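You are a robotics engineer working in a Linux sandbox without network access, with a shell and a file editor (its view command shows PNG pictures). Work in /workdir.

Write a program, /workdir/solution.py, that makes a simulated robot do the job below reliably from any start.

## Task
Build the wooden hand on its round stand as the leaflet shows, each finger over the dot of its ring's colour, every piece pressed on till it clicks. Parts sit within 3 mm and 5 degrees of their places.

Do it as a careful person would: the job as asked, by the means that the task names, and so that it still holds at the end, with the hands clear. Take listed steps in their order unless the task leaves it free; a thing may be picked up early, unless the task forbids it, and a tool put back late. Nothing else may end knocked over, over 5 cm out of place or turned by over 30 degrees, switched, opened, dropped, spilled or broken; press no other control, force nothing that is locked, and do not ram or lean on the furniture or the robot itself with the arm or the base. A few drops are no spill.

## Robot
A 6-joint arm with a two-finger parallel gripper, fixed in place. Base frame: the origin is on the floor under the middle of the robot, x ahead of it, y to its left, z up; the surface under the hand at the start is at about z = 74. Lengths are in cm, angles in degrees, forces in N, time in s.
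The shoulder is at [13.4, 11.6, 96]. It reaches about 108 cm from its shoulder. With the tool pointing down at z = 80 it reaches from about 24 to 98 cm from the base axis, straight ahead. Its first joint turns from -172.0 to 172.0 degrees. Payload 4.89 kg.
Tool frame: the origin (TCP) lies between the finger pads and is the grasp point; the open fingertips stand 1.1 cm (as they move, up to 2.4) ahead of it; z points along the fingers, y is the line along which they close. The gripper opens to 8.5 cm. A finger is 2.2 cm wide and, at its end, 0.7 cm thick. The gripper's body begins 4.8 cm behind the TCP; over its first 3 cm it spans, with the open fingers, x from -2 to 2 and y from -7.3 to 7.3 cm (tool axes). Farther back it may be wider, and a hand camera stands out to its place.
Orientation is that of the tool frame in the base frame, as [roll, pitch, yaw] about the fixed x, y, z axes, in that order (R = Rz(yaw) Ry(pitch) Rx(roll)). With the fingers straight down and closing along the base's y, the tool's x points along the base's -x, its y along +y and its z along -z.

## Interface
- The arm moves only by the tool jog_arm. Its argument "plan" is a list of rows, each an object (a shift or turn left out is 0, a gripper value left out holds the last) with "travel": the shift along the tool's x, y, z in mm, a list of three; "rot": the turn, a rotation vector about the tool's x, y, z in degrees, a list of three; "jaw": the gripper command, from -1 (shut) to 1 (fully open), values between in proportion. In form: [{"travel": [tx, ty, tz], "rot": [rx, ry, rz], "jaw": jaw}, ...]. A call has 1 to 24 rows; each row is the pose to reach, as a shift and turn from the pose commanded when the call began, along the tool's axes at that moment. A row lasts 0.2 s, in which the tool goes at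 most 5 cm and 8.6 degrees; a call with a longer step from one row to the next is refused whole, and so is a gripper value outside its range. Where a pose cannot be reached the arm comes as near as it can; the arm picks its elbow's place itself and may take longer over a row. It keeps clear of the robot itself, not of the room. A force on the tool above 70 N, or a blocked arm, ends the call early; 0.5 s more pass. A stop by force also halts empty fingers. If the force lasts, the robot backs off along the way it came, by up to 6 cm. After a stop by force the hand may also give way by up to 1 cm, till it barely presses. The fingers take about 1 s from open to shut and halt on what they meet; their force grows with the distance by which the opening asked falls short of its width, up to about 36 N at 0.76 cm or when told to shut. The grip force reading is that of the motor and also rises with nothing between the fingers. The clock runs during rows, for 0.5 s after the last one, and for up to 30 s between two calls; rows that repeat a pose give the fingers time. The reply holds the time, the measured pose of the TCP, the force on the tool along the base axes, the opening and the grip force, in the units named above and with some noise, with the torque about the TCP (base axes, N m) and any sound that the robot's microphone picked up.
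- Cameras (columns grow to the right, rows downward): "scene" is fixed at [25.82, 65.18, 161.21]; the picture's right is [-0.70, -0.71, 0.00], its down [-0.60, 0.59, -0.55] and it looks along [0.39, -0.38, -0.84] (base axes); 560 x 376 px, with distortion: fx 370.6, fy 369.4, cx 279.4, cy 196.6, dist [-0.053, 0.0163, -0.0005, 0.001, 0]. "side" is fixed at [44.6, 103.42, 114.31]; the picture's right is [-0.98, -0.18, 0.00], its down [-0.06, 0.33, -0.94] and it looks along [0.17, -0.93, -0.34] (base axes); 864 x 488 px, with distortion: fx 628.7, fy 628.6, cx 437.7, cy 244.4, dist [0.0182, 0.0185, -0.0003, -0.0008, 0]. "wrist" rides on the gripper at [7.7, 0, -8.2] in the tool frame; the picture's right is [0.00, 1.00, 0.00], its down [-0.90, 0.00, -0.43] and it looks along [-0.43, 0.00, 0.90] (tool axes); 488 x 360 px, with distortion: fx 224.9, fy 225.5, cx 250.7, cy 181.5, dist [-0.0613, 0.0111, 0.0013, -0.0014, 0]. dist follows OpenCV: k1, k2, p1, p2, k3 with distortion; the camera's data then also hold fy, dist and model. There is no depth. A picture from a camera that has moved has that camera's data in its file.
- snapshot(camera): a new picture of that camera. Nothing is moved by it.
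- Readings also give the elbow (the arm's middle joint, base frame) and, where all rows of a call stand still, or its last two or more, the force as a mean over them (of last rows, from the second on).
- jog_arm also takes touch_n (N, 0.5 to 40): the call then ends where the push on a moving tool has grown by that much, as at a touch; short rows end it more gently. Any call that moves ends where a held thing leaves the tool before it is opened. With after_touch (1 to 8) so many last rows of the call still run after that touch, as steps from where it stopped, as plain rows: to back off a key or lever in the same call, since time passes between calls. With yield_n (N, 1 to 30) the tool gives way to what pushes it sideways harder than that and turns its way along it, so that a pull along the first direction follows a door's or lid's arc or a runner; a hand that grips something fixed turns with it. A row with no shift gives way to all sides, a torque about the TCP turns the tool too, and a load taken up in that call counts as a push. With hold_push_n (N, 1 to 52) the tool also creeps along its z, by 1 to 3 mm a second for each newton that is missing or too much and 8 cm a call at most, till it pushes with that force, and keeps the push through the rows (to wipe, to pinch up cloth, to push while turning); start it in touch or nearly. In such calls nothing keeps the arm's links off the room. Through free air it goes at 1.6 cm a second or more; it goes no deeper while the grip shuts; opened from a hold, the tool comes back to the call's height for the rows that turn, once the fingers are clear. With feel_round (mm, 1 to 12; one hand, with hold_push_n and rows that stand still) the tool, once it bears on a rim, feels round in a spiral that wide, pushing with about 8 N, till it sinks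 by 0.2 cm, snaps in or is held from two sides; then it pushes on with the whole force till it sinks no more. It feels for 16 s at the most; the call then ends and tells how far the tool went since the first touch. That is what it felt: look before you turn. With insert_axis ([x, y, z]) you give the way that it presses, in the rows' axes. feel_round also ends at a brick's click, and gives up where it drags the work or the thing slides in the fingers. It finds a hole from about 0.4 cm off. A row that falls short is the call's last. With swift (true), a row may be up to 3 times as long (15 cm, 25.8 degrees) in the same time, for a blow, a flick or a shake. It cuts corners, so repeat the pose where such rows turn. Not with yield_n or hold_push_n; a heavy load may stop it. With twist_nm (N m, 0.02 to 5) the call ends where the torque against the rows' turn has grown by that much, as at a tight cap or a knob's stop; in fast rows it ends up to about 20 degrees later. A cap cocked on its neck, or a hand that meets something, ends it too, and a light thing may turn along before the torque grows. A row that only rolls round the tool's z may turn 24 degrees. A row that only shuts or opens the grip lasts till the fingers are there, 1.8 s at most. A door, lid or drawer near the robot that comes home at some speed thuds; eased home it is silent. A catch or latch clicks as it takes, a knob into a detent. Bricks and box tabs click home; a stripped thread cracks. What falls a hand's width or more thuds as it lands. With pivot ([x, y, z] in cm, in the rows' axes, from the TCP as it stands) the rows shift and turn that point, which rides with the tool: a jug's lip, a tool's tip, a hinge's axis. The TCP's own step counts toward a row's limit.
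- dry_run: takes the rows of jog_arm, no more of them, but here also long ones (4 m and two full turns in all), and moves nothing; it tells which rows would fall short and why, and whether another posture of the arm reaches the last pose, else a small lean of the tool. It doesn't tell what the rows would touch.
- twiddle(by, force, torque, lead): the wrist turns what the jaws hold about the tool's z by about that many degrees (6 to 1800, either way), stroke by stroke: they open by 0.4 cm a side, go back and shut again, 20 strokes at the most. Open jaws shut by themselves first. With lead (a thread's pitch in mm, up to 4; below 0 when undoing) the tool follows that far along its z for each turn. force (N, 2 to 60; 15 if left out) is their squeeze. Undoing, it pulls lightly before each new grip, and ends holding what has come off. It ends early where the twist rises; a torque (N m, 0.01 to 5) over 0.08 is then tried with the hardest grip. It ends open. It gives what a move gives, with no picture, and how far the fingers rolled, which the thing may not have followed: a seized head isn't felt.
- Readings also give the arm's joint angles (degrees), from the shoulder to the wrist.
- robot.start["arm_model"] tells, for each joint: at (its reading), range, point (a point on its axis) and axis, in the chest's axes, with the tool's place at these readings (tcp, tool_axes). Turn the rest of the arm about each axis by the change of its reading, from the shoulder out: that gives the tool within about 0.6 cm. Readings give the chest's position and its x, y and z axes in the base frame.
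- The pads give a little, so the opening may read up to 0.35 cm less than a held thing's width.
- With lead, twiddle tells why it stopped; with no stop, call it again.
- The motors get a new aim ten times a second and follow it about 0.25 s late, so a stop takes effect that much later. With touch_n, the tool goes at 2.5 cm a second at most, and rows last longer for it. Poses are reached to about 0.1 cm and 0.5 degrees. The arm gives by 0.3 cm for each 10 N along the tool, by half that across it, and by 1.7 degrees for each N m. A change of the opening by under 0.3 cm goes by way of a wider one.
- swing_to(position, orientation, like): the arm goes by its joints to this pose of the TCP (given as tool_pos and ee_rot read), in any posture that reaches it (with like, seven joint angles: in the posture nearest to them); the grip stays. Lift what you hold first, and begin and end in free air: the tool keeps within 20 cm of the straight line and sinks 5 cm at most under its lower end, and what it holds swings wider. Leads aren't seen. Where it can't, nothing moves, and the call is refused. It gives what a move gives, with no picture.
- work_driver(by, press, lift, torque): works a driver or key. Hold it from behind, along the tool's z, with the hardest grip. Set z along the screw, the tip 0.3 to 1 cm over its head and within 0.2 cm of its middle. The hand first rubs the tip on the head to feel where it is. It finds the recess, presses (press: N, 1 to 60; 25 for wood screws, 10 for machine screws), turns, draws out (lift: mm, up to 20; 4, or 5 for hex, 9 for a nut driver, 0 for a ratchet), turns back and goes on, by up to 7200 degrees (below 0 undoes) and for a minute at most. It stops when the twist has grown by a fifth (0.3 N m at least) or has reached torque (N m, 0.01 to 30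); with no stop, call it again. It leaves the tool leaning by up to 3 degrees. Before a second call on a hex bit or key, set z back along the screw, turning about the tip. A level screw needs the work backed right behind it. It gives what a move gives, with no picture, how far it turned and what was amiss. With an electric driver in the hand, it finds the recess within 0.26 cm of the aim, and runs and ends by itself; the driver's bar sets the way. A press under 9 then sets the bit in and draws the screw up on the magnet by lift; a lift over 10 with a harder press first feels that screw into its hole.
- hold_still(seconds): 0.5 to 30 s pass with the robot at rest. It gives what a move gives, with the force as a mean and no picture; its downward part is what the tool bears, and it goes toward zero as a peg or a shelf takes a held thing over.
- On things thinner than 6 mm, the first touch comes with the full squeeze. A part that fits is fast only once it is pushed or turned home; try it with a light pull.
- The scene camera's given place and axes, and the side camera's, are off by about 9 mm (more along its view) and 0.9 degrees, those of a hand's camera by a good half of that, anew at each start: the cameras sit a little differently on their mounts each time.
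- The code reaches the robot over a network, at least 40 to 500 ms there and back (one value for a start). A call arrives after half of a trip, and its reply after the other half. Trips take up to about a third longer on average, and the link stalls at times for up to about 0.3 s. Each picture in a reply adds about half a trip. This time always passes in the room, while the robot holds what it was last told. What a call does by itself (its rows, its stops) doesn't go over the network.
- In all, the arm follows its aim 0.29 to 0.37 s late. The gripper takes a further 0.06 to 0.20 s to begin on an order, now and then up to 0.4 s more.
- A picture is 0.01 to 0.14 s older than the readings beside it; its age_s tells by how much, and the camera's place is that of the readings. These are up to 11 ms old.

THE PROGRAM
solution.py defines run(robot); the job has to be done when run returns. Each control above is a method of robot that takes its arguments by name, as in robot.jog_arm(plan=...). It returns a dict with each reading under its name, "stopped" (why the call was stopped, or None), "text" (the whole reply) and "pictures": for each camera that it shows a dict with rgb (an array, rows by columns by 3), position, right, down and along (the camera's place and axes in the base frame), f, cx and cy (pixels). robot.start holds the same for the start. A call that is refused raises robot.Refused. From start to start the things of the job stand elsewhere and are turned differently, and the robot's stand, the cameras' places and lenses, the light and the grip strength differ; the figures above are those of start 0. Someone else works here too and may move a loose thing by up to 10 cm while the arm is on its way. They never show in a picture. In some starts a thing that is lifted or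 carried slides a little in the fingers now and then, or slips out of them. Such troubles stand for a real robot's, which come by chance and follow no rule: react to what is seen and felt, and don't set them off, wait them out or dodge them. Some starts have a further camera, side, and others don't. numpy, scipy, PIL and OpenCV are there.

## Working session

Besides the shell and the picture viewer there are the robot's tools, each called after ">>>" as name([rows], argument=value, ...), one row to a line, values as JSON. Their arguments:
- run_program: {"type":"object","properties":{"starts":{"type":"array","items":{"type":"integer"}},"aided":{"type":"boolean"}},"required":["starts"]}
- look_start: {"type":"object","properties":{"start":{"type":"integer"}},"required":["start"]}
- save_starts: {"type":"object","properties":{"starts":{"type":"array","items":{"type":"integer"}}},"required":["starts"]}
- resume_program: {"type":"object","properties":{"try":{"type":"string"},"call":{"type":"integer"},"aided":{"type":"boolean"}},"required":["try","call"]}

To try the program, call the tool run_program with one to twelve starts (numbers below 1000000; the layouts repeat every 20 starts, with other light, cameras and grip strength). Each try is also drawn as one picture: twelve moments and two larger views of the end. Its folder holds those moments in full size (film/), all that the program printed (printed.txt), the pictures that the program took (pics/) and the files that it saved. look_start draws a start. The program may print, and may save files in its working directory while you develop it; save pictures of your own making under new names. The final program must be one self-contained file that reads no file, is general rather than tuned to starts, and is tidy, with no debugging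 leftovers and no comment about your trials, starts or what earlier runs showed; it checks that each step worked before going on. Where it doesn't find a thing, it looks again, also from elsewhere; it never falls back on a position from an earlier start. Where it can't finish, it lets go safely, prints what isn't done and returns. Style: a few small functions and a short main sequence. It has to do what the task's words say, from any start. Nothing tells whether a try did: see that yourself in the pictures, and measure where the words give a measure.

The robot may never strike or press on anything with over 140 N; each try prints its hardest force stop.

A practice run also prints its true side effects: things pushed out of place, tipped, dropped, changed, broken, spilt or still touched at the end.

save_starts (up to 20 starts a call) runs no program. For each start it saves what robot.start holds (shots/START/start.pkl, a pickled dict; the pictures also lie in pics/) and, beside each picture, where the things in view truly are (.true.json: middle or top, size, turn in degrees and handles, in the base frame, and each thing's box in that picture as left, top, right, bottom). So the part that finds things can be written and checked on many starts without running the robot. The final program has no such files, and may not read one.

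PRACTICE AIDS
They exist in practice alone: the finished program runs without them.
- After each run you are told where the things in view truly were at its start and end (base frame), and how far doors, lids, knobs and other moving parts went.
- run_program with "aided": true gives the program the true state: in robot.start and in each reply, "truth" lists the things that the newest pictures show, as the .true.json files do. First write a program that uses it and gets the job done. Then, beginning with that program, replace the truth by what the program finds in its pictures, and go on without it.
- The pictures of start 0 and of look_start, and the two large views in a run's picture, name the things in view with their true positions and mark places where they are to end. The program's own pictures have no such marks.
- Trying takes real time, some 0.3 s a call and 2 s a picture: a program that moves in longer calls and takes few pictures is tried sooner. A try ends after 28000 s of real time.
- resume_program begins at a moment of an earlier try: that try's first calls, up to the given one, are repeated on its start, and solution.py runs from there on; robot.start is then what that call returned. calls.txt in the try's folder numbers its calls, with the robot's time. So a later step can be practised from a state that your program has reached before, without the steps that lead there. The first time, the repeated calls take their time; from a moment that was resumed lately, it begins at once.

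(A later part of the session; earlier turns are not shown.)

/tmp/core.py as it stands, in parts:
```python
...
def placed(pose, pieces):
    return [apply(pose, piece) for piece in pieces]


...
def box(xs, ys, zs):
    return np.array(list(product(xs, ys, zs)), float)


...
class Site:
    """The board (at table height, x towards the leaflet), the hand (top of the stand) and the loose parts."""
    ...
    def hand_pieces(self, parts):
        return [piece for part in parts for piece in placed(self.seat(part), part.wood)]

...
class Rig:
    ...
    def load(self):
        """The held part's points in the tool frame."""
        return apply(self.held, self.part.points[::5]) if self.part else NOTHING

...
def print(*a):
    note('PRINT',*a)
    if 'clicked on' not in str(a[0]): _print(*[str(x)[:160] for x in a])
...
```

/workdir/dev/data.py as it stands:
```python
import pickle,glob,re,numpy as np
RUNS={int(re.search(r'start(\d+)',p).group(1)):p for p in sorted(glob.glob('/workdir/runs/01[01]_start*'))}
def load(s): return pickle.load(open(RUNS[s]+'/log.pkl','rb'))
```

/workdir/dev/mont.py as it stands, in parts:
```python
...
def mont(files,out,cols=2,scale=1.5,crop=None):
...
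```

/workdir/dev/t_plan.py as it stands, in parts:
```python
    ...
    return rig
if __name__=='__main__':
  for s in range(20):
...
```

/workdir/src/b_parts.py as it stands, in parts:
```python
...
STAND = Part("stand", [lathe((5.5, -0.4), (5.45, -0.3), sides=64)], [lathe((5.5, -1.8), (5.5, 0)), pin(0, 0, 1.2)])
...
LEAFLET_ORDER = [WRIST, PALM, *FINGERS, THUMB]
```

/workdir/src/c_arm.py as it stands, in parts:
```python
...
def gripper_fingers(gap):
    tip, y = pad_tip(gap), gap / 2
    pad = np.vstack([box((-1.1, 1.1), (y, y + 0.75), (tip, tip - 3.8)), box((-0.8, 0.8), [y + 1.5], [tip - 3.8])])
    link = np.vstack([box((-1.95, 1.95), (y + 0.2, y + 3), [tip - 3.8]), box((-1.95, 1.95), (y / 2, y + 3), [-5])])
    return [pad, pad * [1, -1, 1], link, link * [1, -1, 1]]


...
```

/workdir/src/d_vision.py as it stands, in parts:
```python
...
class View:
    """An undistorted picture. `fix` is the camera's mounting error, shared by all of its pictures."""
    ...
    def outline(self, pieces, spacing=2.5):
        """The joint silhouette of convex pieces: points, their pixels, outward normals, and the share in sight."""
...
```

View /workdir/runs/012_start2/film.png

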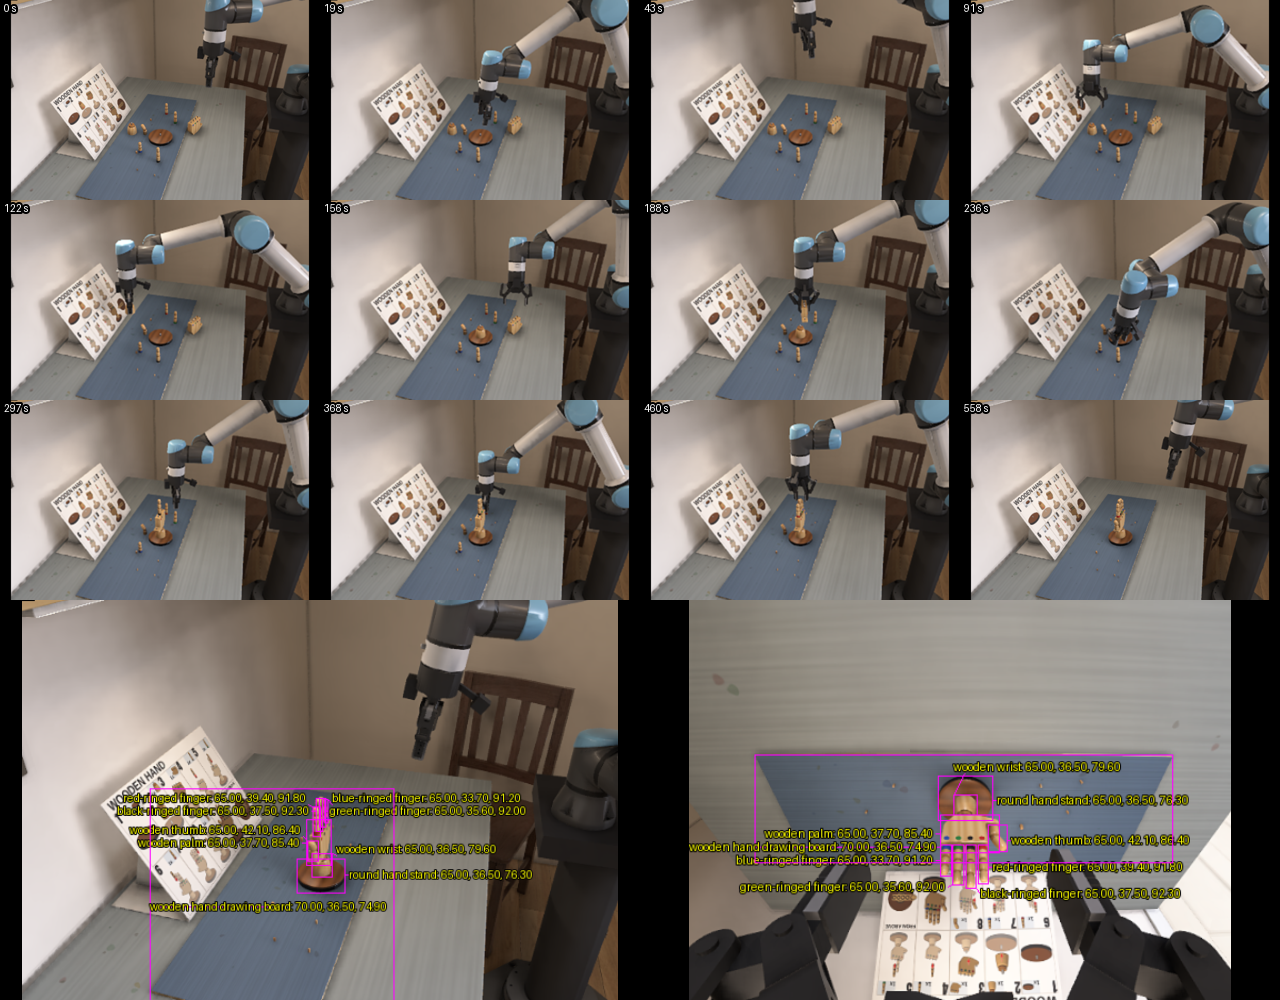

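```bash
cd /workdir; cat > dev/lg.py <<'EOF'
from off import *
PARTS={p.name:p for p in LEAFLET_ORDER}
def getlog(run):
    d=pickle.load(open(glob.glob(f'runs/{run}/log.pkl')[0],'rb')); return d['log']
def lview(e): return View(e['pic'],e['fix'].copy(),placed(e['pose'],gripper_fingers(e['gap'])+[box((-2.2, 2.2), (-7.3, 7.3), (-6, -4.8))]))
def lsite(e):
    s=Site(e['board']); s.hand=e['hand'].copy(); s.built=[PARTS[n] for n in e['built']]; s.pins=e['pins']; s.loose={PARTS[n]:v for n,v in e['loose'].items()}; return s
def annotated(e,scale=1.0):
    v=lview(e); s=lsite(e); im=cv2.resize(v.rgb[...,::-1].clip(0,255).astype(np.uint8),None,fx=scale,fy=scale,interpolation=cv2.INTER_CUBIC)
    c,_=cv2.findContours((cv2.resize(v.clear,None,fx=scale,fy=scale)<0.5).astype(np.uint8),cv2.RETR_LIST,cv2.CHAIN_APPROX_NONE); cv2.drawContours(im,c,-1,(0,255,255),1)
    sets=[(placed(s.hand,s.hand_pieces(s.built)+STAND.wood),(0,255,0))]+[(placed(T,p.wood),(255,255,0)) for p,T in s.loose.items()]
    if e['part']: sets.append((placed(e['pose']@e['held'],PARTS[e['part']].wood),(255,0,255)))
    for pieces,col in sets:
        try: uv=v.outline(pieces,3)[1]
        except Exception: continue
        for p in (uv+0.5)*scale-0.5: cv2.circle(im,(int(round(p[0])),int(round(p[1]))),0 if scale<1.5 else 1,col,-1)
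    return im
if __name__=='__main__':
    L=getlog(sys.argv[1]); cols=int(sys.argv[2]); sc=float(sys.argv[3]); rest=sys.argv[4:]; crop=None
    if ',' in rest[0]: crop=[int(int(x)*sc) for x in rest[0].split(',')]; rest=rest[1:]
    ims=[annotated(L[int(k)-1],sc) for k in rest]
    if crop: ims=[i[crop[1]:crop[3],crop[0]:crop[2]].copy() for i in ims]
    for i,k in zip(ims,rest): cv2.putText(i,k,(5,18),0,0.6,(0,0,255),2)
    mont(ims,'v/a.png',cols,1)
EOF
python3 dev/lg.py 012_start2 3 2 130,130,370,360 20 29 38 56 74 75; python3 - <<'EOF'
import sys; sys.path.insert(0,'/workdir/dev')
from lg import *
L=getlog('012_start2')
mont([L[k]['pic']['rgb'][...,::-1].copy() for k in (75,76,77)],'v/b.png',3,1.7,(130,20,380,300))
EOF
grep -E "hand|hover|track|inspected|PRINT|dots|chose|calib" runs/012_start3/notes.txt | cut -c1-150
```

```text
[17 p8 t39] calibrated 0.93 [75.06,11.49,76.67,0.0,-0.0,-90.0] [-0.24,0.11,-0.08,0.2,0.2,-0.2]
[32 p15 t74] surveyed hand 0.95 [75.07,11.53,76.67,0.0,-0.0,-90.0]
[38 p18 t105] chose wrist seat (0, 0, 1.8) 0 0 1.00 [60.1,24.88,76.87,179.5,0.3,-88.3]
[42 p19 t118] hover 0.89
[46 p20 t128] in hand 0.84 [0.06,-0.0,-0.04,-0.2,0.1,0.0] [60.29,25.11,85.54,0.5,-0.1,91.7]
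[49 p21 t133] track 0.92 [0.0,-0.02,0.0,-0.0,-0.0,0.0]
[65 p24 t166] inspected wrist 0.96 0.79 [-0.01,-0.02,0.03,-0.0,0.1,-0.3] [75.07,11.49,76.67,0.0,-0.0,-90.0]
[65 p24 t166] PRINT wrist: clicked on
[71 p27 t178] chose palm seat (0, 0, 4.6) 0 0 0.25 [61.7,-3.62,79.43,-179.7,0.2,-179.8]
[74 p28 t189] hover 0.86
[78 p29 t196] in hand 0.93 [0.03,-0.01,0.03,0.1,0.7,0.1] [61.89,-3.62,86.03,-0.1,0.4,0.3]
[80 p30 t201] track 0.92 [0.0,-0.0,-0.0,0.0,-0.0,0.0]
[97 p33 t232] inspected palm 0.81 0.81 [-0.02,0.03,-0.01,0.3,0.2,0.0] [75.06,11.49,76.67,0.0,-0.0,-90.2]
[97 p33 t232] dots {'red': -2.85, 'black': -0.95, 'green': 0.95, 'blue': 2.85} 1.12
[97 p33 t232] PRINT palm: clicked on
[103 p36 t243] chose black-ringed finger seat (0, 0, 3) 0 0 1.00 [71.56,26.48,79.17,180.0,-0.1,-155.2]
[106 p37 t250] hover 0.93
[110 p38 t258] in hand 0.77 [0.01,-0.0,-0.09,0.5,0.4,-0.0] [71.39,26.26,85.69,0.7,0.2,24.7]
[112 p39 t263] track 0.79 [-0.0,-0.0,0.0,0.0,-0.0,0.0]
[126 p42 t291] inspected black-ringed finger 0.86 0.97 [0.02,-0.01,0.04,-0.0,-0.3,-0.1] [75.08,11.49,76.68,0.0,-0.0,-90.3]
[126 p42 t291] PRINT black-ringed finger: clicked on
[132 p45 t302] chose green-ringed finger seat (0, 0, 3) 0 0 1.00 [71.54,-2.51,79.17,-180.0,0.0,178.5]
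[135 p46 t310] hover 0.96
[139 p47 t318] in hand 0.86 [0.01,-0.0,-0.05,-0.6,-0.1,0.0] [71.42,-2.51,85.75,-0.6,-0.1,-1.2]
[141 p48 t323] track 0.82 [-0.0,-0.0,0.0,0.0,-0.0,0.0]
[158 p51 t359] inspected green-ringed finger 0.88 0.97 [-0.03,-0.0,0.03,0.0,0.2,-0.0] [75.08,11.5,76.68,0.0,-0.0,-89.9]
[158 p51 t359] PRINT green-ringed finger: clicked on
[164 p54 t371] chose red-ringed finger seat (0, 0, 3) 0 0 1.00 [78.06,-9.51,79.14,180.0,-0.0,179.8]
[167 p55 t378] hover 0.93
[171 p56 t386] in hand 0.78 [0.0,-0.0,-0.03,0.0,-0.2,-0.0] [77.92,-9.48,85.97,0.0,0.1,-0.3]
[173 p57 t392] track 0.89 [0.01,-0.0,0.0,0.0,0.0,-0.0]
[189 p60 t424] inspected red-ringed finger 0.88 0.98 [-0.02,0.0,-0.01,-0.0,0.3,0.0] [75.09,11.51,76.68,0.0,-0.0,-90.3]
[189 p60 t424] PRINT red-ringed finger: clicked on
[195 p63 t436] chose blue-ringed finger seat (0, 0, 3) 0 0 1.00 [68.75,41.89,79.15,-180.0,0.2,-153.2]
[199 p64 t444] hover 0.93
[203 p65 t452] in hand 0.85 [0.02,-0.02,0.0,0.7,0.4,0.0] [68.81,42.0,85.71,0.7,-0.2,26.8]
[207 p66 t462] track 0.80 [-0.01,-0.0,0.0,0.0,-0.0,0.0]
[224 p69 t494] inspected blue-ringed finger 0.89 0.97 [-0.03,-0.01,0.01,-0.0,-0.0,0.0] [75.06,11.5,76.69,-0.0,0.0,-90.0]
[224 p69 t494] PRINT blue-ringed finger: clicked on
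[230 p72 t508] chose thumb seat (-0.5, 0, 2.3) 0 20 1.00 [58.61,12.44,77.58,-179.3,20.2,-149.4]
[233 p73 t515] hover 0.89
[237 p74 t524] in hand 0.86 [0.0,-0.02,-0.04,0.3,0.5,0.1] [59.3,12.91,85.81,-0.2,0.1,30.5]
[239 p75 t530] track 0.83 [0.01,-0.0,0.0,0.0,0.0,-0.0]
[256 p78 t565] inspected thumb 0.84 0.93 [0.02,0.04,0.11,0.3,-0.1,0.1] [75.09,11.51,76.69,-0.0,0.0,-90.3]
[256 p78 t565] PRINT thumb: clicked on
```

View /workdir/v/a.png

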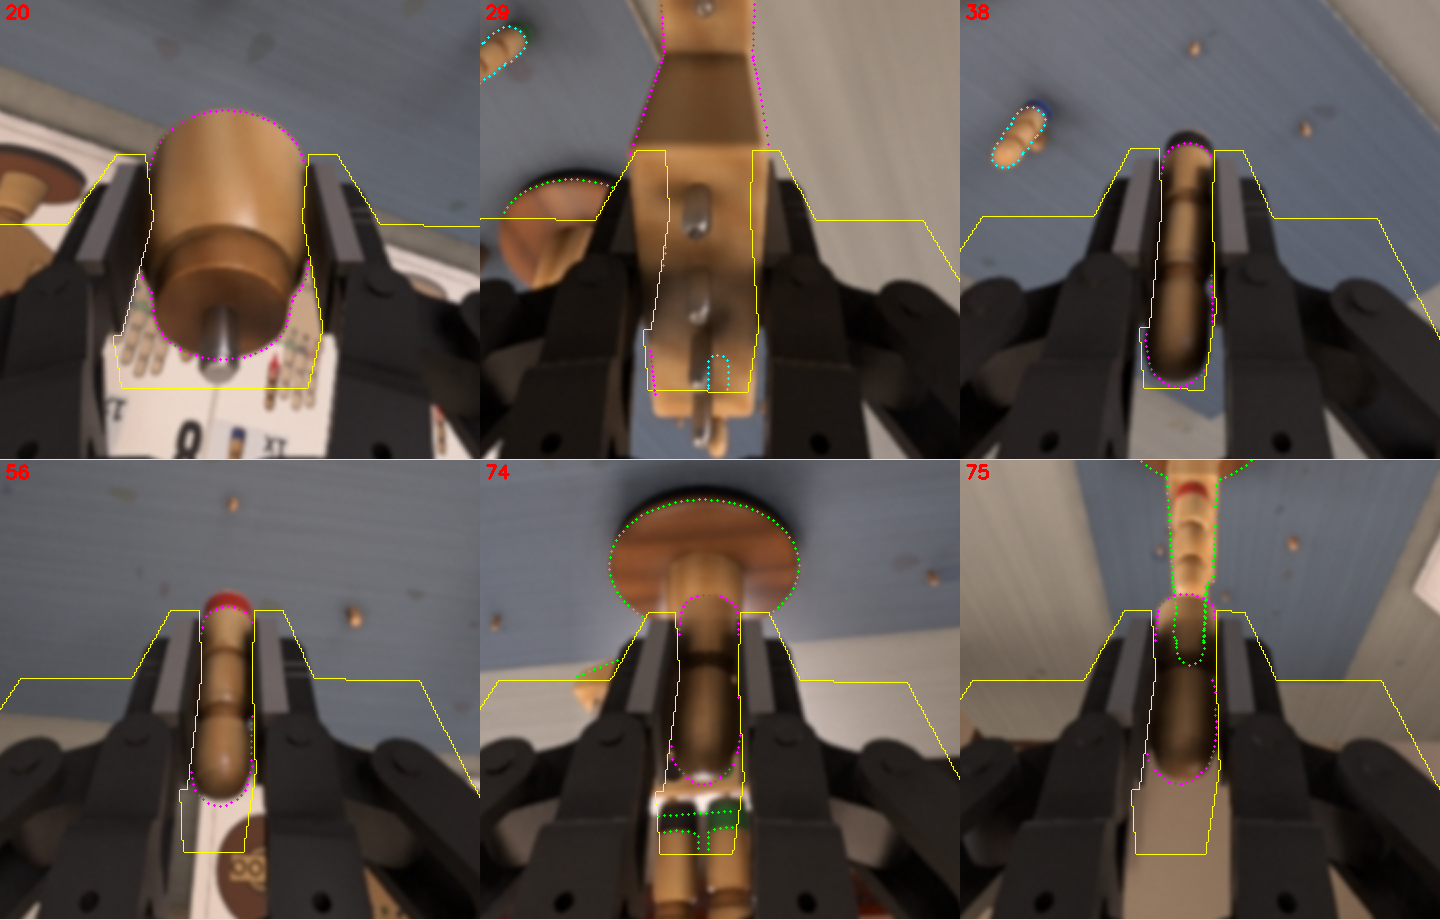

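View /workdir/v/b.png

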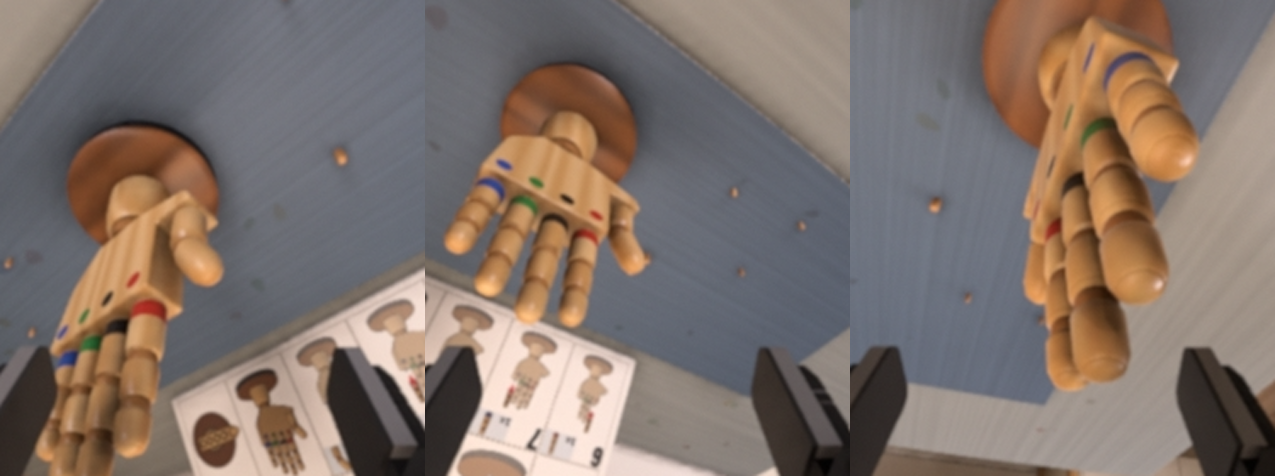

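>>> run_program(starts=[0,4,13,27,33,37,1,5,14,15,19,10], aided=true)

```text
start 0: the program ran to its end; ended at 573 s after 255 calls; force stops 0; side effects: none; picture: runs/013_start0/film.png
truly, at the start (base frame, cm): wooden wrist middle [53.4, 51.7, 77.4], turned 52.0 degrees; wooden palm middle [76.3, 20.6, 78.9], turned 84.0 degrees; black-ringed finger middle [61.5, 46.5, 78.5], turned -90.0 degrees; green-ringed finger middle [61.5, 17.5, 78.2], turned -90.0 degrees; red-ringed finger middle [68.0, 10.5, 78.1], turned -90.0 degrees; blue-ringed finger middle [62.5, 55.7, 77.4], turned -41.0 degrees; wooden thumb middle [81.0, 30.9, 77.4], turned -96.0 degrees
truly, at the end (base frame, cm): wooden wrist middle [65.0, 31.5, 79.6], turned 49.0 degrees; wooden palm middle [65.0, 32.7, 85.4], turned -90.0 degrees; black-ringed finger middle [65.0, 32.5, 92.3], turned 148.0 degrees; green-ringed finger middle [65.0, 30.6, 92.0], turned 165.0 degrees; red-ringed finger middle [65.0, 34.4, 91.8], turned 177.0 degrees; blue-ringed finger middle [65.0, 28.7, 91.2], turned -166.0 degrees; wooden thumb middle [64.9, 37.1, 86.4], turned -90.0 degrees; round hand stand middle [65.0, 31.5, 76.3], turned -90.0 degrees; wooden hand drawing board middle [70.0, 31.5, 74.9], turned -90.0 degrees
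built 7 cpu 51

start 4: the program ran to its end; ended at 692 s after 273 calls; force stops 0; side effects: none; picture: runs/013_start4/film.png
truly, at the start (base frame, cm): wooden wrist middle [60.4, 62.1, 77.7], turned 121.0 degrees; wooden palm middle [44.9, 24.0, 78.1], turned 107.0 degrees; black-ringed finger middle [56.5, 46.5, 78.5], turned -90.0 degrees; green-ringed finger middle [56.5, 17.5, 78.2], turned -90.0 degrees; red-ringed finger middle [63.0, 10.5, 78.1], turned -90.0 degrees; blue-ringed finger middle [73.0, 51.7, 77.4], turned 146.0 degrees; wooden thumb middle [47.0, 56.2, 74.8], turned -71.0 degrees; round hand stand middle [60.0, 31.5, 76.3], turned -90.0 degrees; wooden hand drawing board middle [65.0, 31.5, 74.9], turned -90.0 degrees
truly, at the end (base frame, cm): wooden wrist middle [60.0, 31.6, 79.6], turned 69.0 degrees; wooden palm middle [60.0, 32.7, 85.4], turned -90.0 degrees; black-ringed finger middle [60.0, 32.5, 92.3], turned 137.0 degrees; green-ringed finger middle [60.0, 30.6, 92.0], turned 161.0 degrees; red-ringed finger middle [60.0, 34.4, 91.8], turned 168.0 degrees; blue-ringed finger middle [60.0, 28.7, 91.2], turned 18.0 degrees; wooden thumb middle [60.0, 37.1, 86.4], turned -86.0 degrees; round hand stand middle [60.0, 31.6, 76.3], turned -90.0 degrees; wooden hand drawing board middle [65.0, 31.5, 74.9], turned -90.0 degrees
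built 7 cpu 54

start 13: the program ran to its end; ended at 628 s after 281 calls; force stops 0; side effects: none; picture: runs/013_start13/film.png
truly, at the start (base frame, cm): wooden wrist middle [74.7, 57.0, 77.7], turned -99.0 degrees; wooden palm middle [49.4, 22.6, 78.1], turned 32.0 degrees; black-ringed finger middle [61.5, 51.5, 78.5], turned -90.0 degrees; green-ringed finger middle [61.5, 22.5, 78.2], turned -90.0 degrees; red-ringed finger middle [68.0, 15.5, 78.1], turned -90.0 degrees; blue-ringed finger middle [50.2, 44.0, 76.6], turned -105.0 degrees; wooden thumb middle [74.1, 65.8, 77.4], turned 31.0 degrees; round hand stand middle [65.0, 36.5, 76.3], turned -90.0 degrees; wooden hand drawing board middle [70.0, 36.5, 74.9], turned -90.0 degrees
truly, at the end (base frame, cm): wooden wrist middle [65.0, 36.5, 79.6], turned -149.0 degrees; wooden palm middle [65.0, 37.7, 85.4], turned -90.0 degrees; black-ringed finger middle [65.0, 37.5, 92.3], turned 142.0 degrees; green-ringed finger middle [65.0, 35.6, 92.0], turned 165.0 degrees; red-ringed finger middle [65.0, 39.4, 91.8], turned 139.0 degrees; blue-ringed finger middle [65.0, 33.7, 91.2], turned 117.0 degrees; wooden thumb middle [65.0, 42.1, 86.4], turned -91.0 degrees; round hand stand middle [65.0, 36.5, 76.3], turned -90.0 degrees; wooden hand drawing board middle [70.0, 36.5, 74.9], turned -90.0 degrees
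red-ringed finger: the move stopped early: stopped in row 10: the held thing left the tool; the commanded pose is now the measured one
built 7 cpu 66

start 27: the program ran to its end; ended at 601 s after 246 calls; force stops 0; side effects: none; picture: runs/013_start27/film.png
truly, at the start (base frame, cm): wooden wrist middle [51.8, 56.3, 77.7], turned -22.0 degrees; wooden palm middle [72.3, 33.8, 78.9], turned 81.0 degrees; black-ringed finger middle [51.5, 41.5, 78.5], turned -90.0 degrees; green-ringed finger middle [51.5, 12.5, 78.2], turned -90.0 degrees; red-ringed finger middle [58.0, 5.5, 78.1], turned -90.0 degrees; blue-ringed finger middle [59.0, 53.6, 77.4], turned -41.0 degrees; wooden thumb middle [64.7, 50.4, 77.4], turned -100.0 degrees; round hand stand middle [55.0, 26.5, 76.3], turned -90.0 degrees; wooden hand drawing board middle [60.0, 26.5, 74.9], turned -90.0 degrees; wooden hand leaflet middle [87.5, 27.0, 87.3], turned -89.0 degrees
truly, at the end (base frame, cm): wooden wrist middle [55.0, 26.5, 79.6], turned -52.0 degrees; wooden palm middle [55.0, 27.7, 85.4], turned -90.0 degrees; black-ringed finger middle [55.0, 27.5, 92.3], turned 120.0 degrees; green-ringed finger middle [55.0, 25.6, 92.0], turned 163.0 degrees; red-ringed finger middle [55.0, 29.4, 91.8], turned -180.0 degrees; blue-ringed finger middle [55.0, 23.7, 91.2], turned -171.0 degrees; wooden thumb middle [55.0, 32.1, 86.4], turned -91.0 degrees; round hand stand middle [55.0, 26.5, 76.3], turned -90.0 degrees; wooden hand drawing board middle [60.0, 26.5, 74.9], turned -90.0 degrees
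built 7 cpu 49

start 33: the program ran to its end; ended at 688 s after 300 calls; force stops 0; side effects: none; picture: runs/013_start33/film.png
truly, at the start (base frame, cm): wooden wrist middle [74.7, 57.0, 77.7], turned -99.0 degrees; wooden palm middle [49.4, 22.6, 78.1], turned 32.0 degrees; black-ringed finger middle [61.5, 51.5, 78.5], turned -90.0 degrees; green-ringed finger middle [61.5, 22.5, 78.2], turned -90.0 degrees; red-ringed finger middle [68.0, 15.5, 78.1], turned -90.0 degrees; blue-ringed finger middle [50.2, 44.0, 76.6], turned -105.0 degrees; wooden thumb middle [74.1, 65.8, 77.4], turned 31.0 degrees
truly, at the end (base frame, cm): wooden wrist middle [65.0, 36.5, 79.6], turned -135.0 degrees; wooden palm middle [65.0, 37.6, 85.4], turned -89.0 degrees; black-ringed finger middle [65.0, 37.4, 92.3], turned 136.0 degrees; green-ringed finger middle [65.0, 35.5, 92.0], turned 157.0 degrees; red-ringed finger middle [65.0, 39.3, 91.8], turned 165.0 degrees; blue-ringed finger middle [65.0, 33.6, 91.2], turned 127.0 degrees; wooden thumb middle [72.2, 63.7, 75.7], turned -32.0 degrees; round hand stand middle [65.0, 36.5, 76.3], turned -90.0 degrees; wooden hand drawing board middle [70.0, 36.5, 74.9], turned -90.0 degrees
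thumb: the move stopped early: stopped in row 6: the held thing left the tool; the commanded pose is now the measured one
thumb: the gripper does not fit round the thumb
thumb: the gripper does not fit round the thumb
thumb: the gripper does not fit round the thumb
thumb: the gripper does not fit round the thumb
thumb: the gripper does not fit round the thumb
thumb: the gripper does not fit round the thumb
thumb: the gripper does not fit round the thumb
thumb: the gripper does not fit round the thumb
Stopped: the thumb could not be put on
built 6 cpu 83

start 37: the program ran to its end; ended at 1118 s after 470 calls; force stops 0; side effects: none; picture: runs/013_start37/film.png
truly, at the start (base frame, cm): wooden wrist middle [67.1, 52.1, 77.7], turned -132.0 degrees; wooden palm middle [39.5, 26.9, 78.1], turned -79.0 degrees; black-ringed finger middle [51.5, 51.5, 78.5], turned -90.0 degrees; green-ringed finger middle [51.5, 22.5, 78.2], turned -90.0 degrees; red-ringed finger middle [58.0, 15.5, 78.1], turned -90.0 degrees; blue-ringed finger middle [45.8, 52.6, 77.4], turned -50.0 degrees; wooden thumb middle [59.7, 47.0, 77.4], turned 41.0 degrees
truly, at the end (base frame, cm): wooden wrist middle [54.9, 36.5, 79.6], turned 151.0 degrees; wooden palm middle [54.9, 37.6, 85.4], turned -90.0 degrees; black-ringed finger middle [54.9, 37.4, 92.3], turned 137.0 degrees; green-ringed finger middle [54.9, 35.5, 92.0], turned 160.0 degrees; red-ringed finger middle [54.9, 39.3, 91.9], turned 140.0 degrees; blue-ringed finger middle [55.0, 33.6, 91.2], turned 165.0 degrees; wooden thumb middle [54.9, 42.0, 86.4], turned -86.0 degrees; round hand stand middle [54.9, 36.5, 76.3], turned -90.0 degrees; wooden hand drawing board middle [60.0, 36.5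, 74.9], turned -90.0 degrees
wrist: the move stopped early: stopped in row 7: the held thing left the tool; the commanded pose is now the measured one
wrist: the move stopped early: stopped in row 6: the held thing left the tool; the commanded pose is now the measured one
red-ringed finger: the move stopped early: stopped in row 10: the held thing left the tool; the commanded pose is now the measured one
thumb: the move stopped early: stopped in row 15: the held thing left the tool; the commanded pose is now the measured one
built 7 cpu 152

start 1: the program ran to its end; ended at 753 s after 278 calls; force stops 0; side effects: none; picture: runs/013_start1/film.png
truly, at the start (base frame, cm): wooden wrist middle [74.5, 58.7, 77.7], turned 135.0 degrees; wooden palm middle [77.9, 35.3, 78.9], turned -128.0 degrees; black-ringed finger middle [61.5, 56.5, 78.5], turned -90.0 degrees; green-ringed finger middle [61.5, 27.5, 78.2], turned -90.0 degrees; red-ringed finger middle [68.0, 20.5, 78.1], turned -90.0 degrees; blue-ringed finger middle [73.0, 43.1, 77.4], turned -87.0 degrees; wooden thumb middle [81.4, 50.4, 77.4], turned -103.0 degrees; round hand stand middle [65.0, 41.5, 76.3], turned -90.0 degrees; wooden hand drawing board middle [70.0, 41.5, 74.9], turned -90.0 degrees
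truly, at the end (base frame, cm): wooden wrist middle [64.9, 41.5, 79.6], turned 95.0 degrees; wooden palm middle [64.9, 42.7, 85.4], turned -90.0 degrees; black-ringed finger middle [64.9, 42.5, 92.3], turned 136.0 degrees; green-ringed finger middle [64.9, 40.6, 92.0], turned 150.0 degrees; red-ringed finger middle [64.9, 44.4, 91.8], turned 167.0 degrees; blue-ringed finger middle [65.0, 38.7, 91.2], turned 6.0 degrees; wooden thumb middle [64.9, 47.1, 86.4], turned -91.0 degrees; round hand stand middle [64.9, 41.5, 76.3], turned -90.0 degrees; wooden hand drawing board middle [70.0, 41.5, 74.9], turned -90.0 degrees
built 7 cpu 54

start 5: the program ran to its end; ended at 617 s after 282 calls; force stops 0; side effects: none; picture: runs/013_start5/film.png
truly, at the start (base frame, cm): wooden wrist middle [64.7, 50.1, 77.7], turned -144.0 degrees; wooden palm middle [57.4, 44.2, 78.9], turned -109.0 degrees; black-ringed finger middle [51.5, 46.5, 78.5], turned -90.0 degrees; green-ringed finger middle [51.5, 17.5, 78.2], turned -90.0 degrees; red-ringed finger middle [58.0, 10.5, 78.1], turned -90.0 degrees; blue-ringed finger middle [47.2, 39.3, 77.4], turned -142.0 degrees; wooden thumb middle [66.0, 43.3, 77.4], turned 13.0 degrees; round hand stand middle [55.0, 31.5, 76.3], turned -90.0 degrees
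truly, at the end (base frame, cm): wooden wrist middle [55.0, 31.5, 79.6], turned 168.0 degrees; wooden palm middle [55.0, 32.7, 85.4], turned -90.0 degrees; black-ringed finger middle [55.0, 32.5, 92.3], turned -178.0 degrees; green-ringed finger middle [55.0, 30.6, 92.0], turned 157.0 degrees; red-ringed finger middle [55.0, 34.4, 91.8], turned 162.0 degrees; blue-ringed finger middle [55.0, 28.7, 91.2], turned 106.0 degrees; wooden thumb middle [55.0, 37.1, 86.4], turned -89.0 degrees; round hand stand middle [55.0, 31.5, 76.3], turned -90.0 degrees; wooden hand drawing board middle [60.0, 31.5, 74.9], turned -90.0 degrees
built 7 cpu 52

start 14: the program ran to its end; ended at 626 s after 271 calls; force stops 0; side effects: none; picture: runs/013_start14/film.png
truly, at the start (base frame, cm): wooden wrist middle [69.9, 47.2, 77.7], turned -134.0 degrees; wooden palm middle [70.8, 31.5, 78.9], turned -24.0 degrees; black-ringed finger middle [51.5, 46.5, 78.5], turned -90.0 degrees; green-ringed finger middle [51.5, 17.5, 78.2], turned -90.0 degrees; red-ringed finger middle [58.0, 10.5, 78.1], turned -90.0 degrees; blue-ringed finger middle [54.9, 23.3, 77.4], turned 92.0 degrees; wooden thumb middle [46.6, 60.4, 77.4], turned -6.0 degrees; round hand stand middle [55.0, 31.5, 76.3], turned -90.0 degrees; wooden hand drawing board middle [60.0, 31.5, 74.9], turned -90.0 degrees; wooden hand leaflet middle [87.3, 31.8, 87.3], turned -91.0 degrees
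truly, at the end (base frame, cm): wooden wrist middle [55.0, 31.5, 79.6], turned 173.0 degrees; wooden palm middle [55.0, 32.7, 85.4], turned -90.0 degrees; black-ringed finger middle [55.0, 32.5, 92.3], turned 141.0 degrees; green-ringed finger middle [55.0, 30.6, 92.0], turned 164.0 degrees; red-ringed finger middle [55.0, 34.4, 91.8], turned 171.0 degrees; blue-ringed finger middle [55.0, 28.7, 91.2], turned -79.0 degrees; wooden thumb middle [55.0, 37.1, 86.4], turned -91.0 degrees; round hand stand middle [55.0, 31.5, 76.3], turned -90.0 degrees; wooden hand drawing board middle [60.0, 31.5, 74.9], turned -90.0 degrees
built 7 cpu 57

start 15: the program ran to its end; ended at 906 s after 329 calls; force stops 0; side effects: none; picture: runs/013_start15/film.png
truly, at the start (base frame, cm): wooden wrist middle [54.8, 52.1, 76.9], turned 178.0 degrees; wooden palm middle [80.5, 34.6, 78.9], turned -86.0 degrees; black-ringed finger middle [66.5, 51.5, 78.5], turned -90.0 degrees; green-ringed finger middle [66.5, 22.5, 78.2], turned -90.0 degrees; red-ringed finger middle [73.0, 15.5, 78.1], turned -90.0 degrees; blue-ringed finger middle [58.5, 35.1, 76.6], turned 41.0 degrees; wooden thumb middle [45.2, 50.7, 76.6], turned -9.0 degrees
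truly, at the end (base frame, cm): wooden wrist middle [70.0, 36.5, 79.6], turned -167.0 degrees; wooden palm middle [69.9, 37.7, 85.4], turned -89.0 degrees; black-ringed finger middle [70.0, 37.5, 92.3], turned 137.0 degrees; green-ringed finger middle [70.0, 35.6, 92.0], turned 164.0 degrees; red-ringed finger middle [69.9, 39.4, 91.8], turned 165.0 degrees; blue-ringed finger middle [70.0, 33.7, 91.2], turned -74.0 degrees; wooden thumb middle [69.9, 42.1, 86.4], turned -83.0 degrees; round hand stand middle [70.0, 36.5, 76.3], turned -90.0 degrees; wooden hand drawing board middle [75.0, 36.5, 74.9], turned -90.0 degrees
wrist: the move stopped early: stopped in row 6: the held thing left the tool; the commanded pose is now the measured one
wrist: the wrist is no longer where it was
wrist: the move stopped early: stopped in row 6: the held thing left the tool; the commanded pose is now the measured one
built 7 cpu 98

start 19: the program ran to its end; ended at 955 s after 381 calls; force stops 0; side effects: none; picture: runs/013_start19/film.png
truly, at the start (base frame, cm): wooden wrist middle [37.5, 30.0, 76.9], turned 78.0 degrees; wooden palm middle [66.8, 27.0, 78.9], turned 34.0 degrees; black-ringed finger middle [51.5, 46.5, 78.5], turned -90.0 degrees; green-ringed finger middle [51.5, 17.5, 78.2], turned -90.0 degrees; red-ringed finger middle [58.0, 10.5, 78.1], turned -90.0 degrees; blue-ringed finger middle [66.9, 53.1, 77.4], turned -9.0 degrees; wooden thumb middle [45.0, 37.5, 77.4], turned 26.0 degrees; round hand stand middle [55.0, 31.5, 76.3], turned -90.0 degrees; wooden hand drawing board middle [60.0, 31.5, 74.9], turned -90.0 degrees; wooden hand leaflet middle [86.5, 30.5, 87.3], turned -90.0 degrees
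truly, at the end (base frame, cm): wooden wrist middle [55.0, 31.5, 79.6], turned 44.0 degrees; wooden palm middle [55.1, 32.6, 85.4], turned -91.0 degrees; black-ringed finger middle [55.1, 32.4, 92.3], turned 133.0 degrees; green-ringed finger middle [55.0, 30.6, 92.0], turned 164.0 degrees; red-ringed finger middle [55.1, 34.3, 91.8], turned 164.0 degrees; blue-ringed finger middle [55.0, 28.7, 91.2], turned 154.0 degrees; wooden thumb middle [55.1, 37.1, 86.4], turned -80.0 degrees; round hand stand middle [55.0, 31.5, 76.3], turned -90.0 degrees; wooden hand drawing board middle [60.0, 31.5, 74.9], turned -90.0 degrees
palm: the palm did not click
blue-ringed finger: the move stopped early: stopped in row 6: the held thing left the tool; the commanded pose is now the measured one
built 7 cpu 105

start 10: the program ran to its end; ended at 706 s after 267 calls; force stops 0; side effects: none; picture: runs/013_start10/film.png
truly, at the start (base frame, cm): wooden wrist middle [61.2, 55.6, 77.7], turned -140.0 degrees; wooden palm middle [83.4, 50.1, 78.9], turned -161.0 degrees; black-ringed finger middle [66.5, 46.5, 78.5], turned -90.0 degrees; green-ringed finger middle [66.5, 17.5, 78.2], turned -90.0 degrees; red-ringed finger middle [73.0, 10.5, 78.1], turned -90.0 degrees; blue-ringed finger middle [62.0, 61.2, 77.4], turned -82.0 degrees; wooden thumb middle [85.7, 35.7, 77.4], turned -109.0 degrees; round hand stand middle [70.0, 31.5, 76.3], turned -90.0 degrees
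truly, at the end (base frame, cm): wooden wrist middle [70.0, 31.5, 79.6], turned 173.0 degrees; wooden palm middle [69.9, 32.6, 85.4], turned -90.0 degrees; black-ringed finger middle [69.9, 32.4, 92.3], turned 137.0 degrees; green-ringed finger middle [70.0, 30.5, 92.0], turned 164.0 degrees; red-ringed finger middle [69.9, 34.3, 91.8], turned 165.0 degrees; blue-ringed finger middle [70.0, 28.6, 91.2], turned 139.0 degrees; wooden thumb middle [69.9, 37.0, 86.4], turned -94.0 degrees; round hand stand middle [70.0, 31.5, 76.3], turned -90.0 degrees; wooden hand drawing board middle [75.0, 31.5, 74.9], turned -90.0 degrees
built 7 cpu 53
```

```bash
cd /workdir; cat > dev/sumry.py <<'EOF'
import sys,re,glob
pat=sys.argv[2] if len(sys.argv)>2 else 'in hand'
for f in sorted(glob.glob(f'runs/{sys.argv[1]}/notes.txt')):
    print('==',f.split('/')[1])
    for l in open(f):
        if re.search(pat,l): print('  ',l.rstrip()[:int(sys.argv[3]) if len(sys.argv)>3 else 130])
EOF
for s in 4 15 19 37 10; do echo == $s; awk '/chose thumb/{p=1} p' runs/013_start$s/notes.txt | grep -v "    > jog_arm \[\] stopped in row .*force on the tool" | grep -vE "above|settled|track|seen [bgrwp]" | sed 's/stopped in row//; s/; the commanded pose.*//' | cut -c1-140; done
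```

```text
== 4
[223 p72 t561] chose thumb upright (0, 0, 1.3) 90 -62 1.00 [47.46,56.0,76.94,-178.9,29.0,-160.2]
[226 p73 t568] hover 0.86
[228 p73 t576] gripped 1.81 [0.7,0.2,-0.7] [-0.07,0.05,-0.04,-0.1,-0.1,0.2]
[230 p74 t579] in hand 0.77 [-0.02,0.02,0.02,0.0,-0.4,-0.5] [49.71,56.78,86.77,91.4,-1.2,-71.0]
[234 p75 t590] in hand 0.76 [0.07,0.04,0.19,-0.6,0.5,-0.5] [44.4,55.89,85.91,0.1,0.6,41.1]
[237 p75 t601] put down [0.2,0.2,1.2] [0.01,0.02,0.03,-0.1,0.0,0.1]
[248 p78 t625] seen thumb 0.95 [44.35,55.88,74.09,0.8,-0.5,40.8]
[248 p78 t625] chose thumb seat (-0.5, 0, 2.3) 0 20 1.00 [43.64,55.2,77.61,179.1,20.5,-139.5]
[252 p79 t634] hover 0.96
[254 p79 t642] gripped 1.78 [0.9,0.1,-0.5] [-0.05,0.1,-0.05,-0.1,0.1,-0.1]
[256 p80 t644] in hand 0.65 [-0.01,0.01,-0.03,-0.3,-0.2,-0.1] [44.22,55.92,85.61,0.5,-0.7,40.6]
[261 p81 t662] touched  [0.2,-0.9,-1.1] [0.07,-0.07,0.86,0.1,0.1,-0.1]
[262 p81 t665]    > jog_arm ['heard: snap']  10: it sank and bears again, or is held from two sides
[262 p81 t665] felt heard: snap [-0.4,0.1,0.8] [0.02,-0.08,0.07,-0.2,-0.3,-0.1]  10: it sank and bears again, or is held from two sides
[272 p84 t686] inspected thumb 0.81 0.95 [0.01,0.01,0.08,0.2,-0.6,0.1] [59.99,31.63,76.69,0.0,0.0,-90.1]
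[272 p84 t686] PRINT thumb: clicked on
== 15
[301 p101 t832] chose thumb seat (-0.5, 0, 2.3) 0 20 0.25 [44.69,50.72,77.55,179.7,20.1,170.0]
[305 p102 t840] hover 0.87
[307 p102 t848] gripped 1.81 [-1.0,0.0,-0.5] [0.02,0.05,-0.15,0.0,0.3,-0.2]
[309 p103 t851] in hand 0.45 [-0.0,-0.03,0.04,0.6,-0.1,0.1] [45.56,50.76,85.57,0.9,-0.2,-9.8]
[317 p104 t874] touched  [0.3,-0.3,0.1] [0.0,0.04,1.0,-0.1,0.4,0.1]
[318 p104 t877]    > jog_arm ['heard: snap']  10: it sank and bears again, or is held from two sides
[318 p104 t877] felt heard: snap [0.9,0.5,1.8] [-0.04,0.11,0.1,-0.8,-0.9,0.1]  10: it sank and bears again, or is held from two sides
[328 p107 t899] inspected thumb 0.82 0.93 [-0.02,0.01,0.08,-0.0,-0.6,0.2] [69.92,36.46,76.62,0.0,0.0,-89.3]
[328 p107 t899] PRINT thumb: clicked on
== 19
[353 p110 t890] chose thumb seat (-0.5, 0, 2.3) 0 20 1.00 [44.53,37.19,78.39,178.8,20.5,-156.7]
[357 p111 t898] hover 0.91
[359 p111 t905] gripped 1.78 [0.2,-0.5,-0.3] [-0.17,0.0,0.01,0.1,0.1,0.1]
[361 p112 t907] in hand 0.62 [0.01,-0.03,-0.02,0.2,0.4,0.1] [45.64,37.84,85.59,1.5,-0.2,23.9]
[369 p113 t927] touched  [0.0,-0.5,1.2] [-0.03,-0.09,1.13,0.1,-0.1,-0.0]
[370 p113 t930]    > jog_arm ['heard: snap']  10: it sank and bears again, or is held from two sides
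[370 p113 t930] felt heard: snap [-1.3,-1.2,1.7] [-0.03,0.08,0.07,-0.2,-0.5,-0.1]  10: it sank and bears again, or is held from two sides
[380 p116 t949] inspected thumb 0.82 0.93 [0.05,0.02,0.07,0.9,-2.0,1.0] [55.08,31.44,76.64,0.0,0.0,-91.0]
[380 p116 t949] PRINT thumb: clicked on
== 37
[338 p113 t787] chose thumb upright (-0.5, 0, 2.3) 0 -30 1.00 [60.15,47.38,78.29,-179.2,-29.6,-136.6]
[341 p114 t795] hover 0.97
[343 p114 t802] gripped 1.74 [0.6,0.2,0.4] [-0.12,-0.18,-0.09,0.1,0.0,0.3]
[345 p115 t804] in hand 0.73 [-0.01,0.01,-0.17,-0.4,-0.4,-0.2] [60.37,47.34,85.57,-1.2,-0.4,43.9]
[348 p116 t810] in hand 0.84 [0.03,-0.03,0.1,-1.0,-0.1,-0.7] [39.4,48.67,85.71,-0.6,0.5,50.1]
[351 p116 t820] put down [-0.6,1.1,0.7] [-0.13,0.07,0.05,0.1,-0.1,0.0]
[361 p119 t840] seen thumb 0.94 [39.12,48.81,74.03,0.2,-0.3,46.6]
[361 p119 t840] chose thumb seat (-0.5, 0, 2.3) 0 20 1.00 [38.46,48.1,77.54,179.8,20.3,-133.4]
[365 p120 t848] hover 0.95
[367 p120 t854] gripped 1.79 [0.2,-0.6,-0.8] [-0.03,-0.13,-0.11,-0.2,-0.0,-0.2]
[369 p121 t856] in hand 0.59 [-0.0,-0.02,-0.07,0.1,0.5,0.1] [39.09,48.83,85.65,0.5,-0.1,46.5]
[371 p121 t861]    > jog_arm ['heard: thud']  15: the held thing left the tool
[371 p121 t861] PRINT thumb: the move stopped early:  15: the held thing left the tool
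[387 p128 t899] surveyed hand 0.76 [54.92,36.42,76.65,-0.0,0.0,-89.6]
[387 p128 t899] seen thumb 0.84 [48.27,49.2,75.87,-92.0,-0.6,-93.9]
[393 p131 t922] seen thumb 0.85 [48.26,49.21,75.78,-90.9,-2.3,-93.7]
[393 p131 t922] chose thumb lying (0, 0, 1.3) -90 -90 1.00 [49.59,49.19,77.56,177.7,0.9,-3.8]
[398 p132 t947] hover 0.83
[400 p132 t954] gripped 1.83 [-0.6,0.0,0.4] [-0.08,-0.09,-0.15,-0.1,0.1,-0.1]
[402 p133 t956] in hand 0.77 [0.0,-0.03,0.01,-0.0,-0.0,-0.5] [48.45,49.23,86.91,-90.9,-2.4,-94.4]
[405 p134 t962] in hand 0.77 [-0.02,-0.07,0.02,-1.3,0.8,-0.0] [40.29,50.57,86.72,-89.5,-2.0,141.5]
[408 p134 t972] put down [-0.1,-0.3,0.3] [-0.05,0.0,0.06,0.0,-0.1,0.0]
[418 p137 t991] seen thumb 0.81 [40.24,50.73,74.99,-91.4,0.0,141.5]
[418 p137 t991] chose thumb upright (0, 0, 1.3) -90 -62 1.00 [38.75,48.87,76.88,-180.0,29.4,-128.5]
[421 p138 t999] hover 0.88
[423 p138 t1006] gripped 1.81 [0.1,-0.1,1.2] [0.04,-0.02,-0.09,-0.0,-0.0,-0.0]
[425 p139 t1008] in hand 0.77 [-0.01,0.0,-0.07,0.3,-0.1,-0.7] [40.24,50.7,86.58,-91.8,-0.0,140.7]
[430 p140 t1019] in hand 0.82 [0.02,-0.11,-0.01,0.6,-0.7,-0.2] [38.6,48.26,85.72,-0.7,0.4,-178.8]
[433 p140 t1029] put down [-0.2,1.1,0.2] [0.01,0.03,-0.0,-0.1,0.1,0.1]
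[444 p143 t1052] seen thumb 0.93 [38.62,48.43,74.03,0.7,-0.2,170.7]
[444 p143 t1052] chose thumb seat (-0.5, 0, 2.3) 0 20 1.00 [39.57,48.32,77.55,179.2,20.2,-9.6]
[448 p144 t1063] hover 0.96
[450 p144 t1070] gripped 1.80 [0.4,-0.7,0.3] [-0.08,0.11,-0.13,0.2,0.1,-0.2]
[452 p145 t1072] in hand 0.50 [-0.01,-0.0,0.01,-0.1,0.2,0.0] [38.73,48.56,85.68,0.7,-0.4,170.5]
[458 p146 t1092] touched  [0.8,-0.1,-0.8] [0.0,0.04,0.94,0.0,-0.2,0.1]
[459 p146 t1095]    > jog_arm ['heard: snap']  10: it sank and bears again, or is held from two sides
[459 p146 t1095] felt heard: snap [1.0,0.1,1.6] [0.03,0.06,0.08,-0.6,-0.2,-0.3]  10: it sank and bears again, or is held from two sides
[469 p149 t1113] inspected thumb 0.83 0.95 [0.03,0.02,0.08,0.1,-0.7,0.3] [54.89,36.44,76.66,-0.0,0.0,-89.7]
[469 p149 t1113] PRINT thumb: clicked on
== 10
[218 p72 t571] chose thumb upright (-0.5, 0, 2.3) 0 0 0.25 [85.63,35.76,78.41,-178.5,0.2,74.7]
[221 p73 t579] hover 0.90
[223 p73 t587] gripped 1.79 [-0.5,0.5,-0.2] [-0.0,0.1,0.03,-0.2,0.0,0.1]
[225 p74 t589] in hand 0.70 [0.01,0.0,-0.0,0.2,0.3,-0.1] [85.35,35.2,85.69,-1.8,-0.1,-105.3]
[229 p75 t601] in hand 0.76 [-0.03,0.05,-0.07,0.4,0.1,-0.1] [54.19,37.7,85.64,0.7,-0.2,34.5]
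[232 p75 t613] put down [0.1,-0.2,-0.1] [0.0,0.04,-0.08,0.3,-0.0,0.0]
[242 p78 t636] seen thumb 0.91 [54.2,37.63,74.03,-1.2,-0.4,33.8]
[242 p78 t636] chose thumb seat (-0.5, 0, 2.3) 0 20 1.00 [53.35,37.15,77.54,-178.7,20.4,-145.8]
[246 p79 t646] hover 0.86
[248 p79 t654] gripped 1.79 [0.4,-0.7,0.0] [0.06,-0.05,0.09,-0.0,0.1,-0.3]
[250 p80 t656] in hand 0.75 [-0.01,0.02,-0.01,0.0,-0.1,0.0] [54.22,37.7,85.65,-1.2,-0.6,33.5]
[255 p81 t675] touched  [-0.3,0.5,-0.8] [-0.03,0.05,0.93,0.1,-0.1,-0.0]
[256 p81 t678]    > jog_arm ['heard: snap']  10: it sank and bears again, or is held from two sides
[256 p81 t678] felt heard: snap [-1.1,-0.1,1.0] [0.02,0.13,0.06,-0.5,0.4,0.1]  10: it sank and bears again, or is held from two sides
[266 p84 t699] inspected thumb 0.82 0.92 [-0.05,0.01,0.12,0.3,1.1,-0.6] [69.85,31.46,76.66,0.0,0.0,-90.4]
[266 p84 t699] PRINT thumb: clicked on
```

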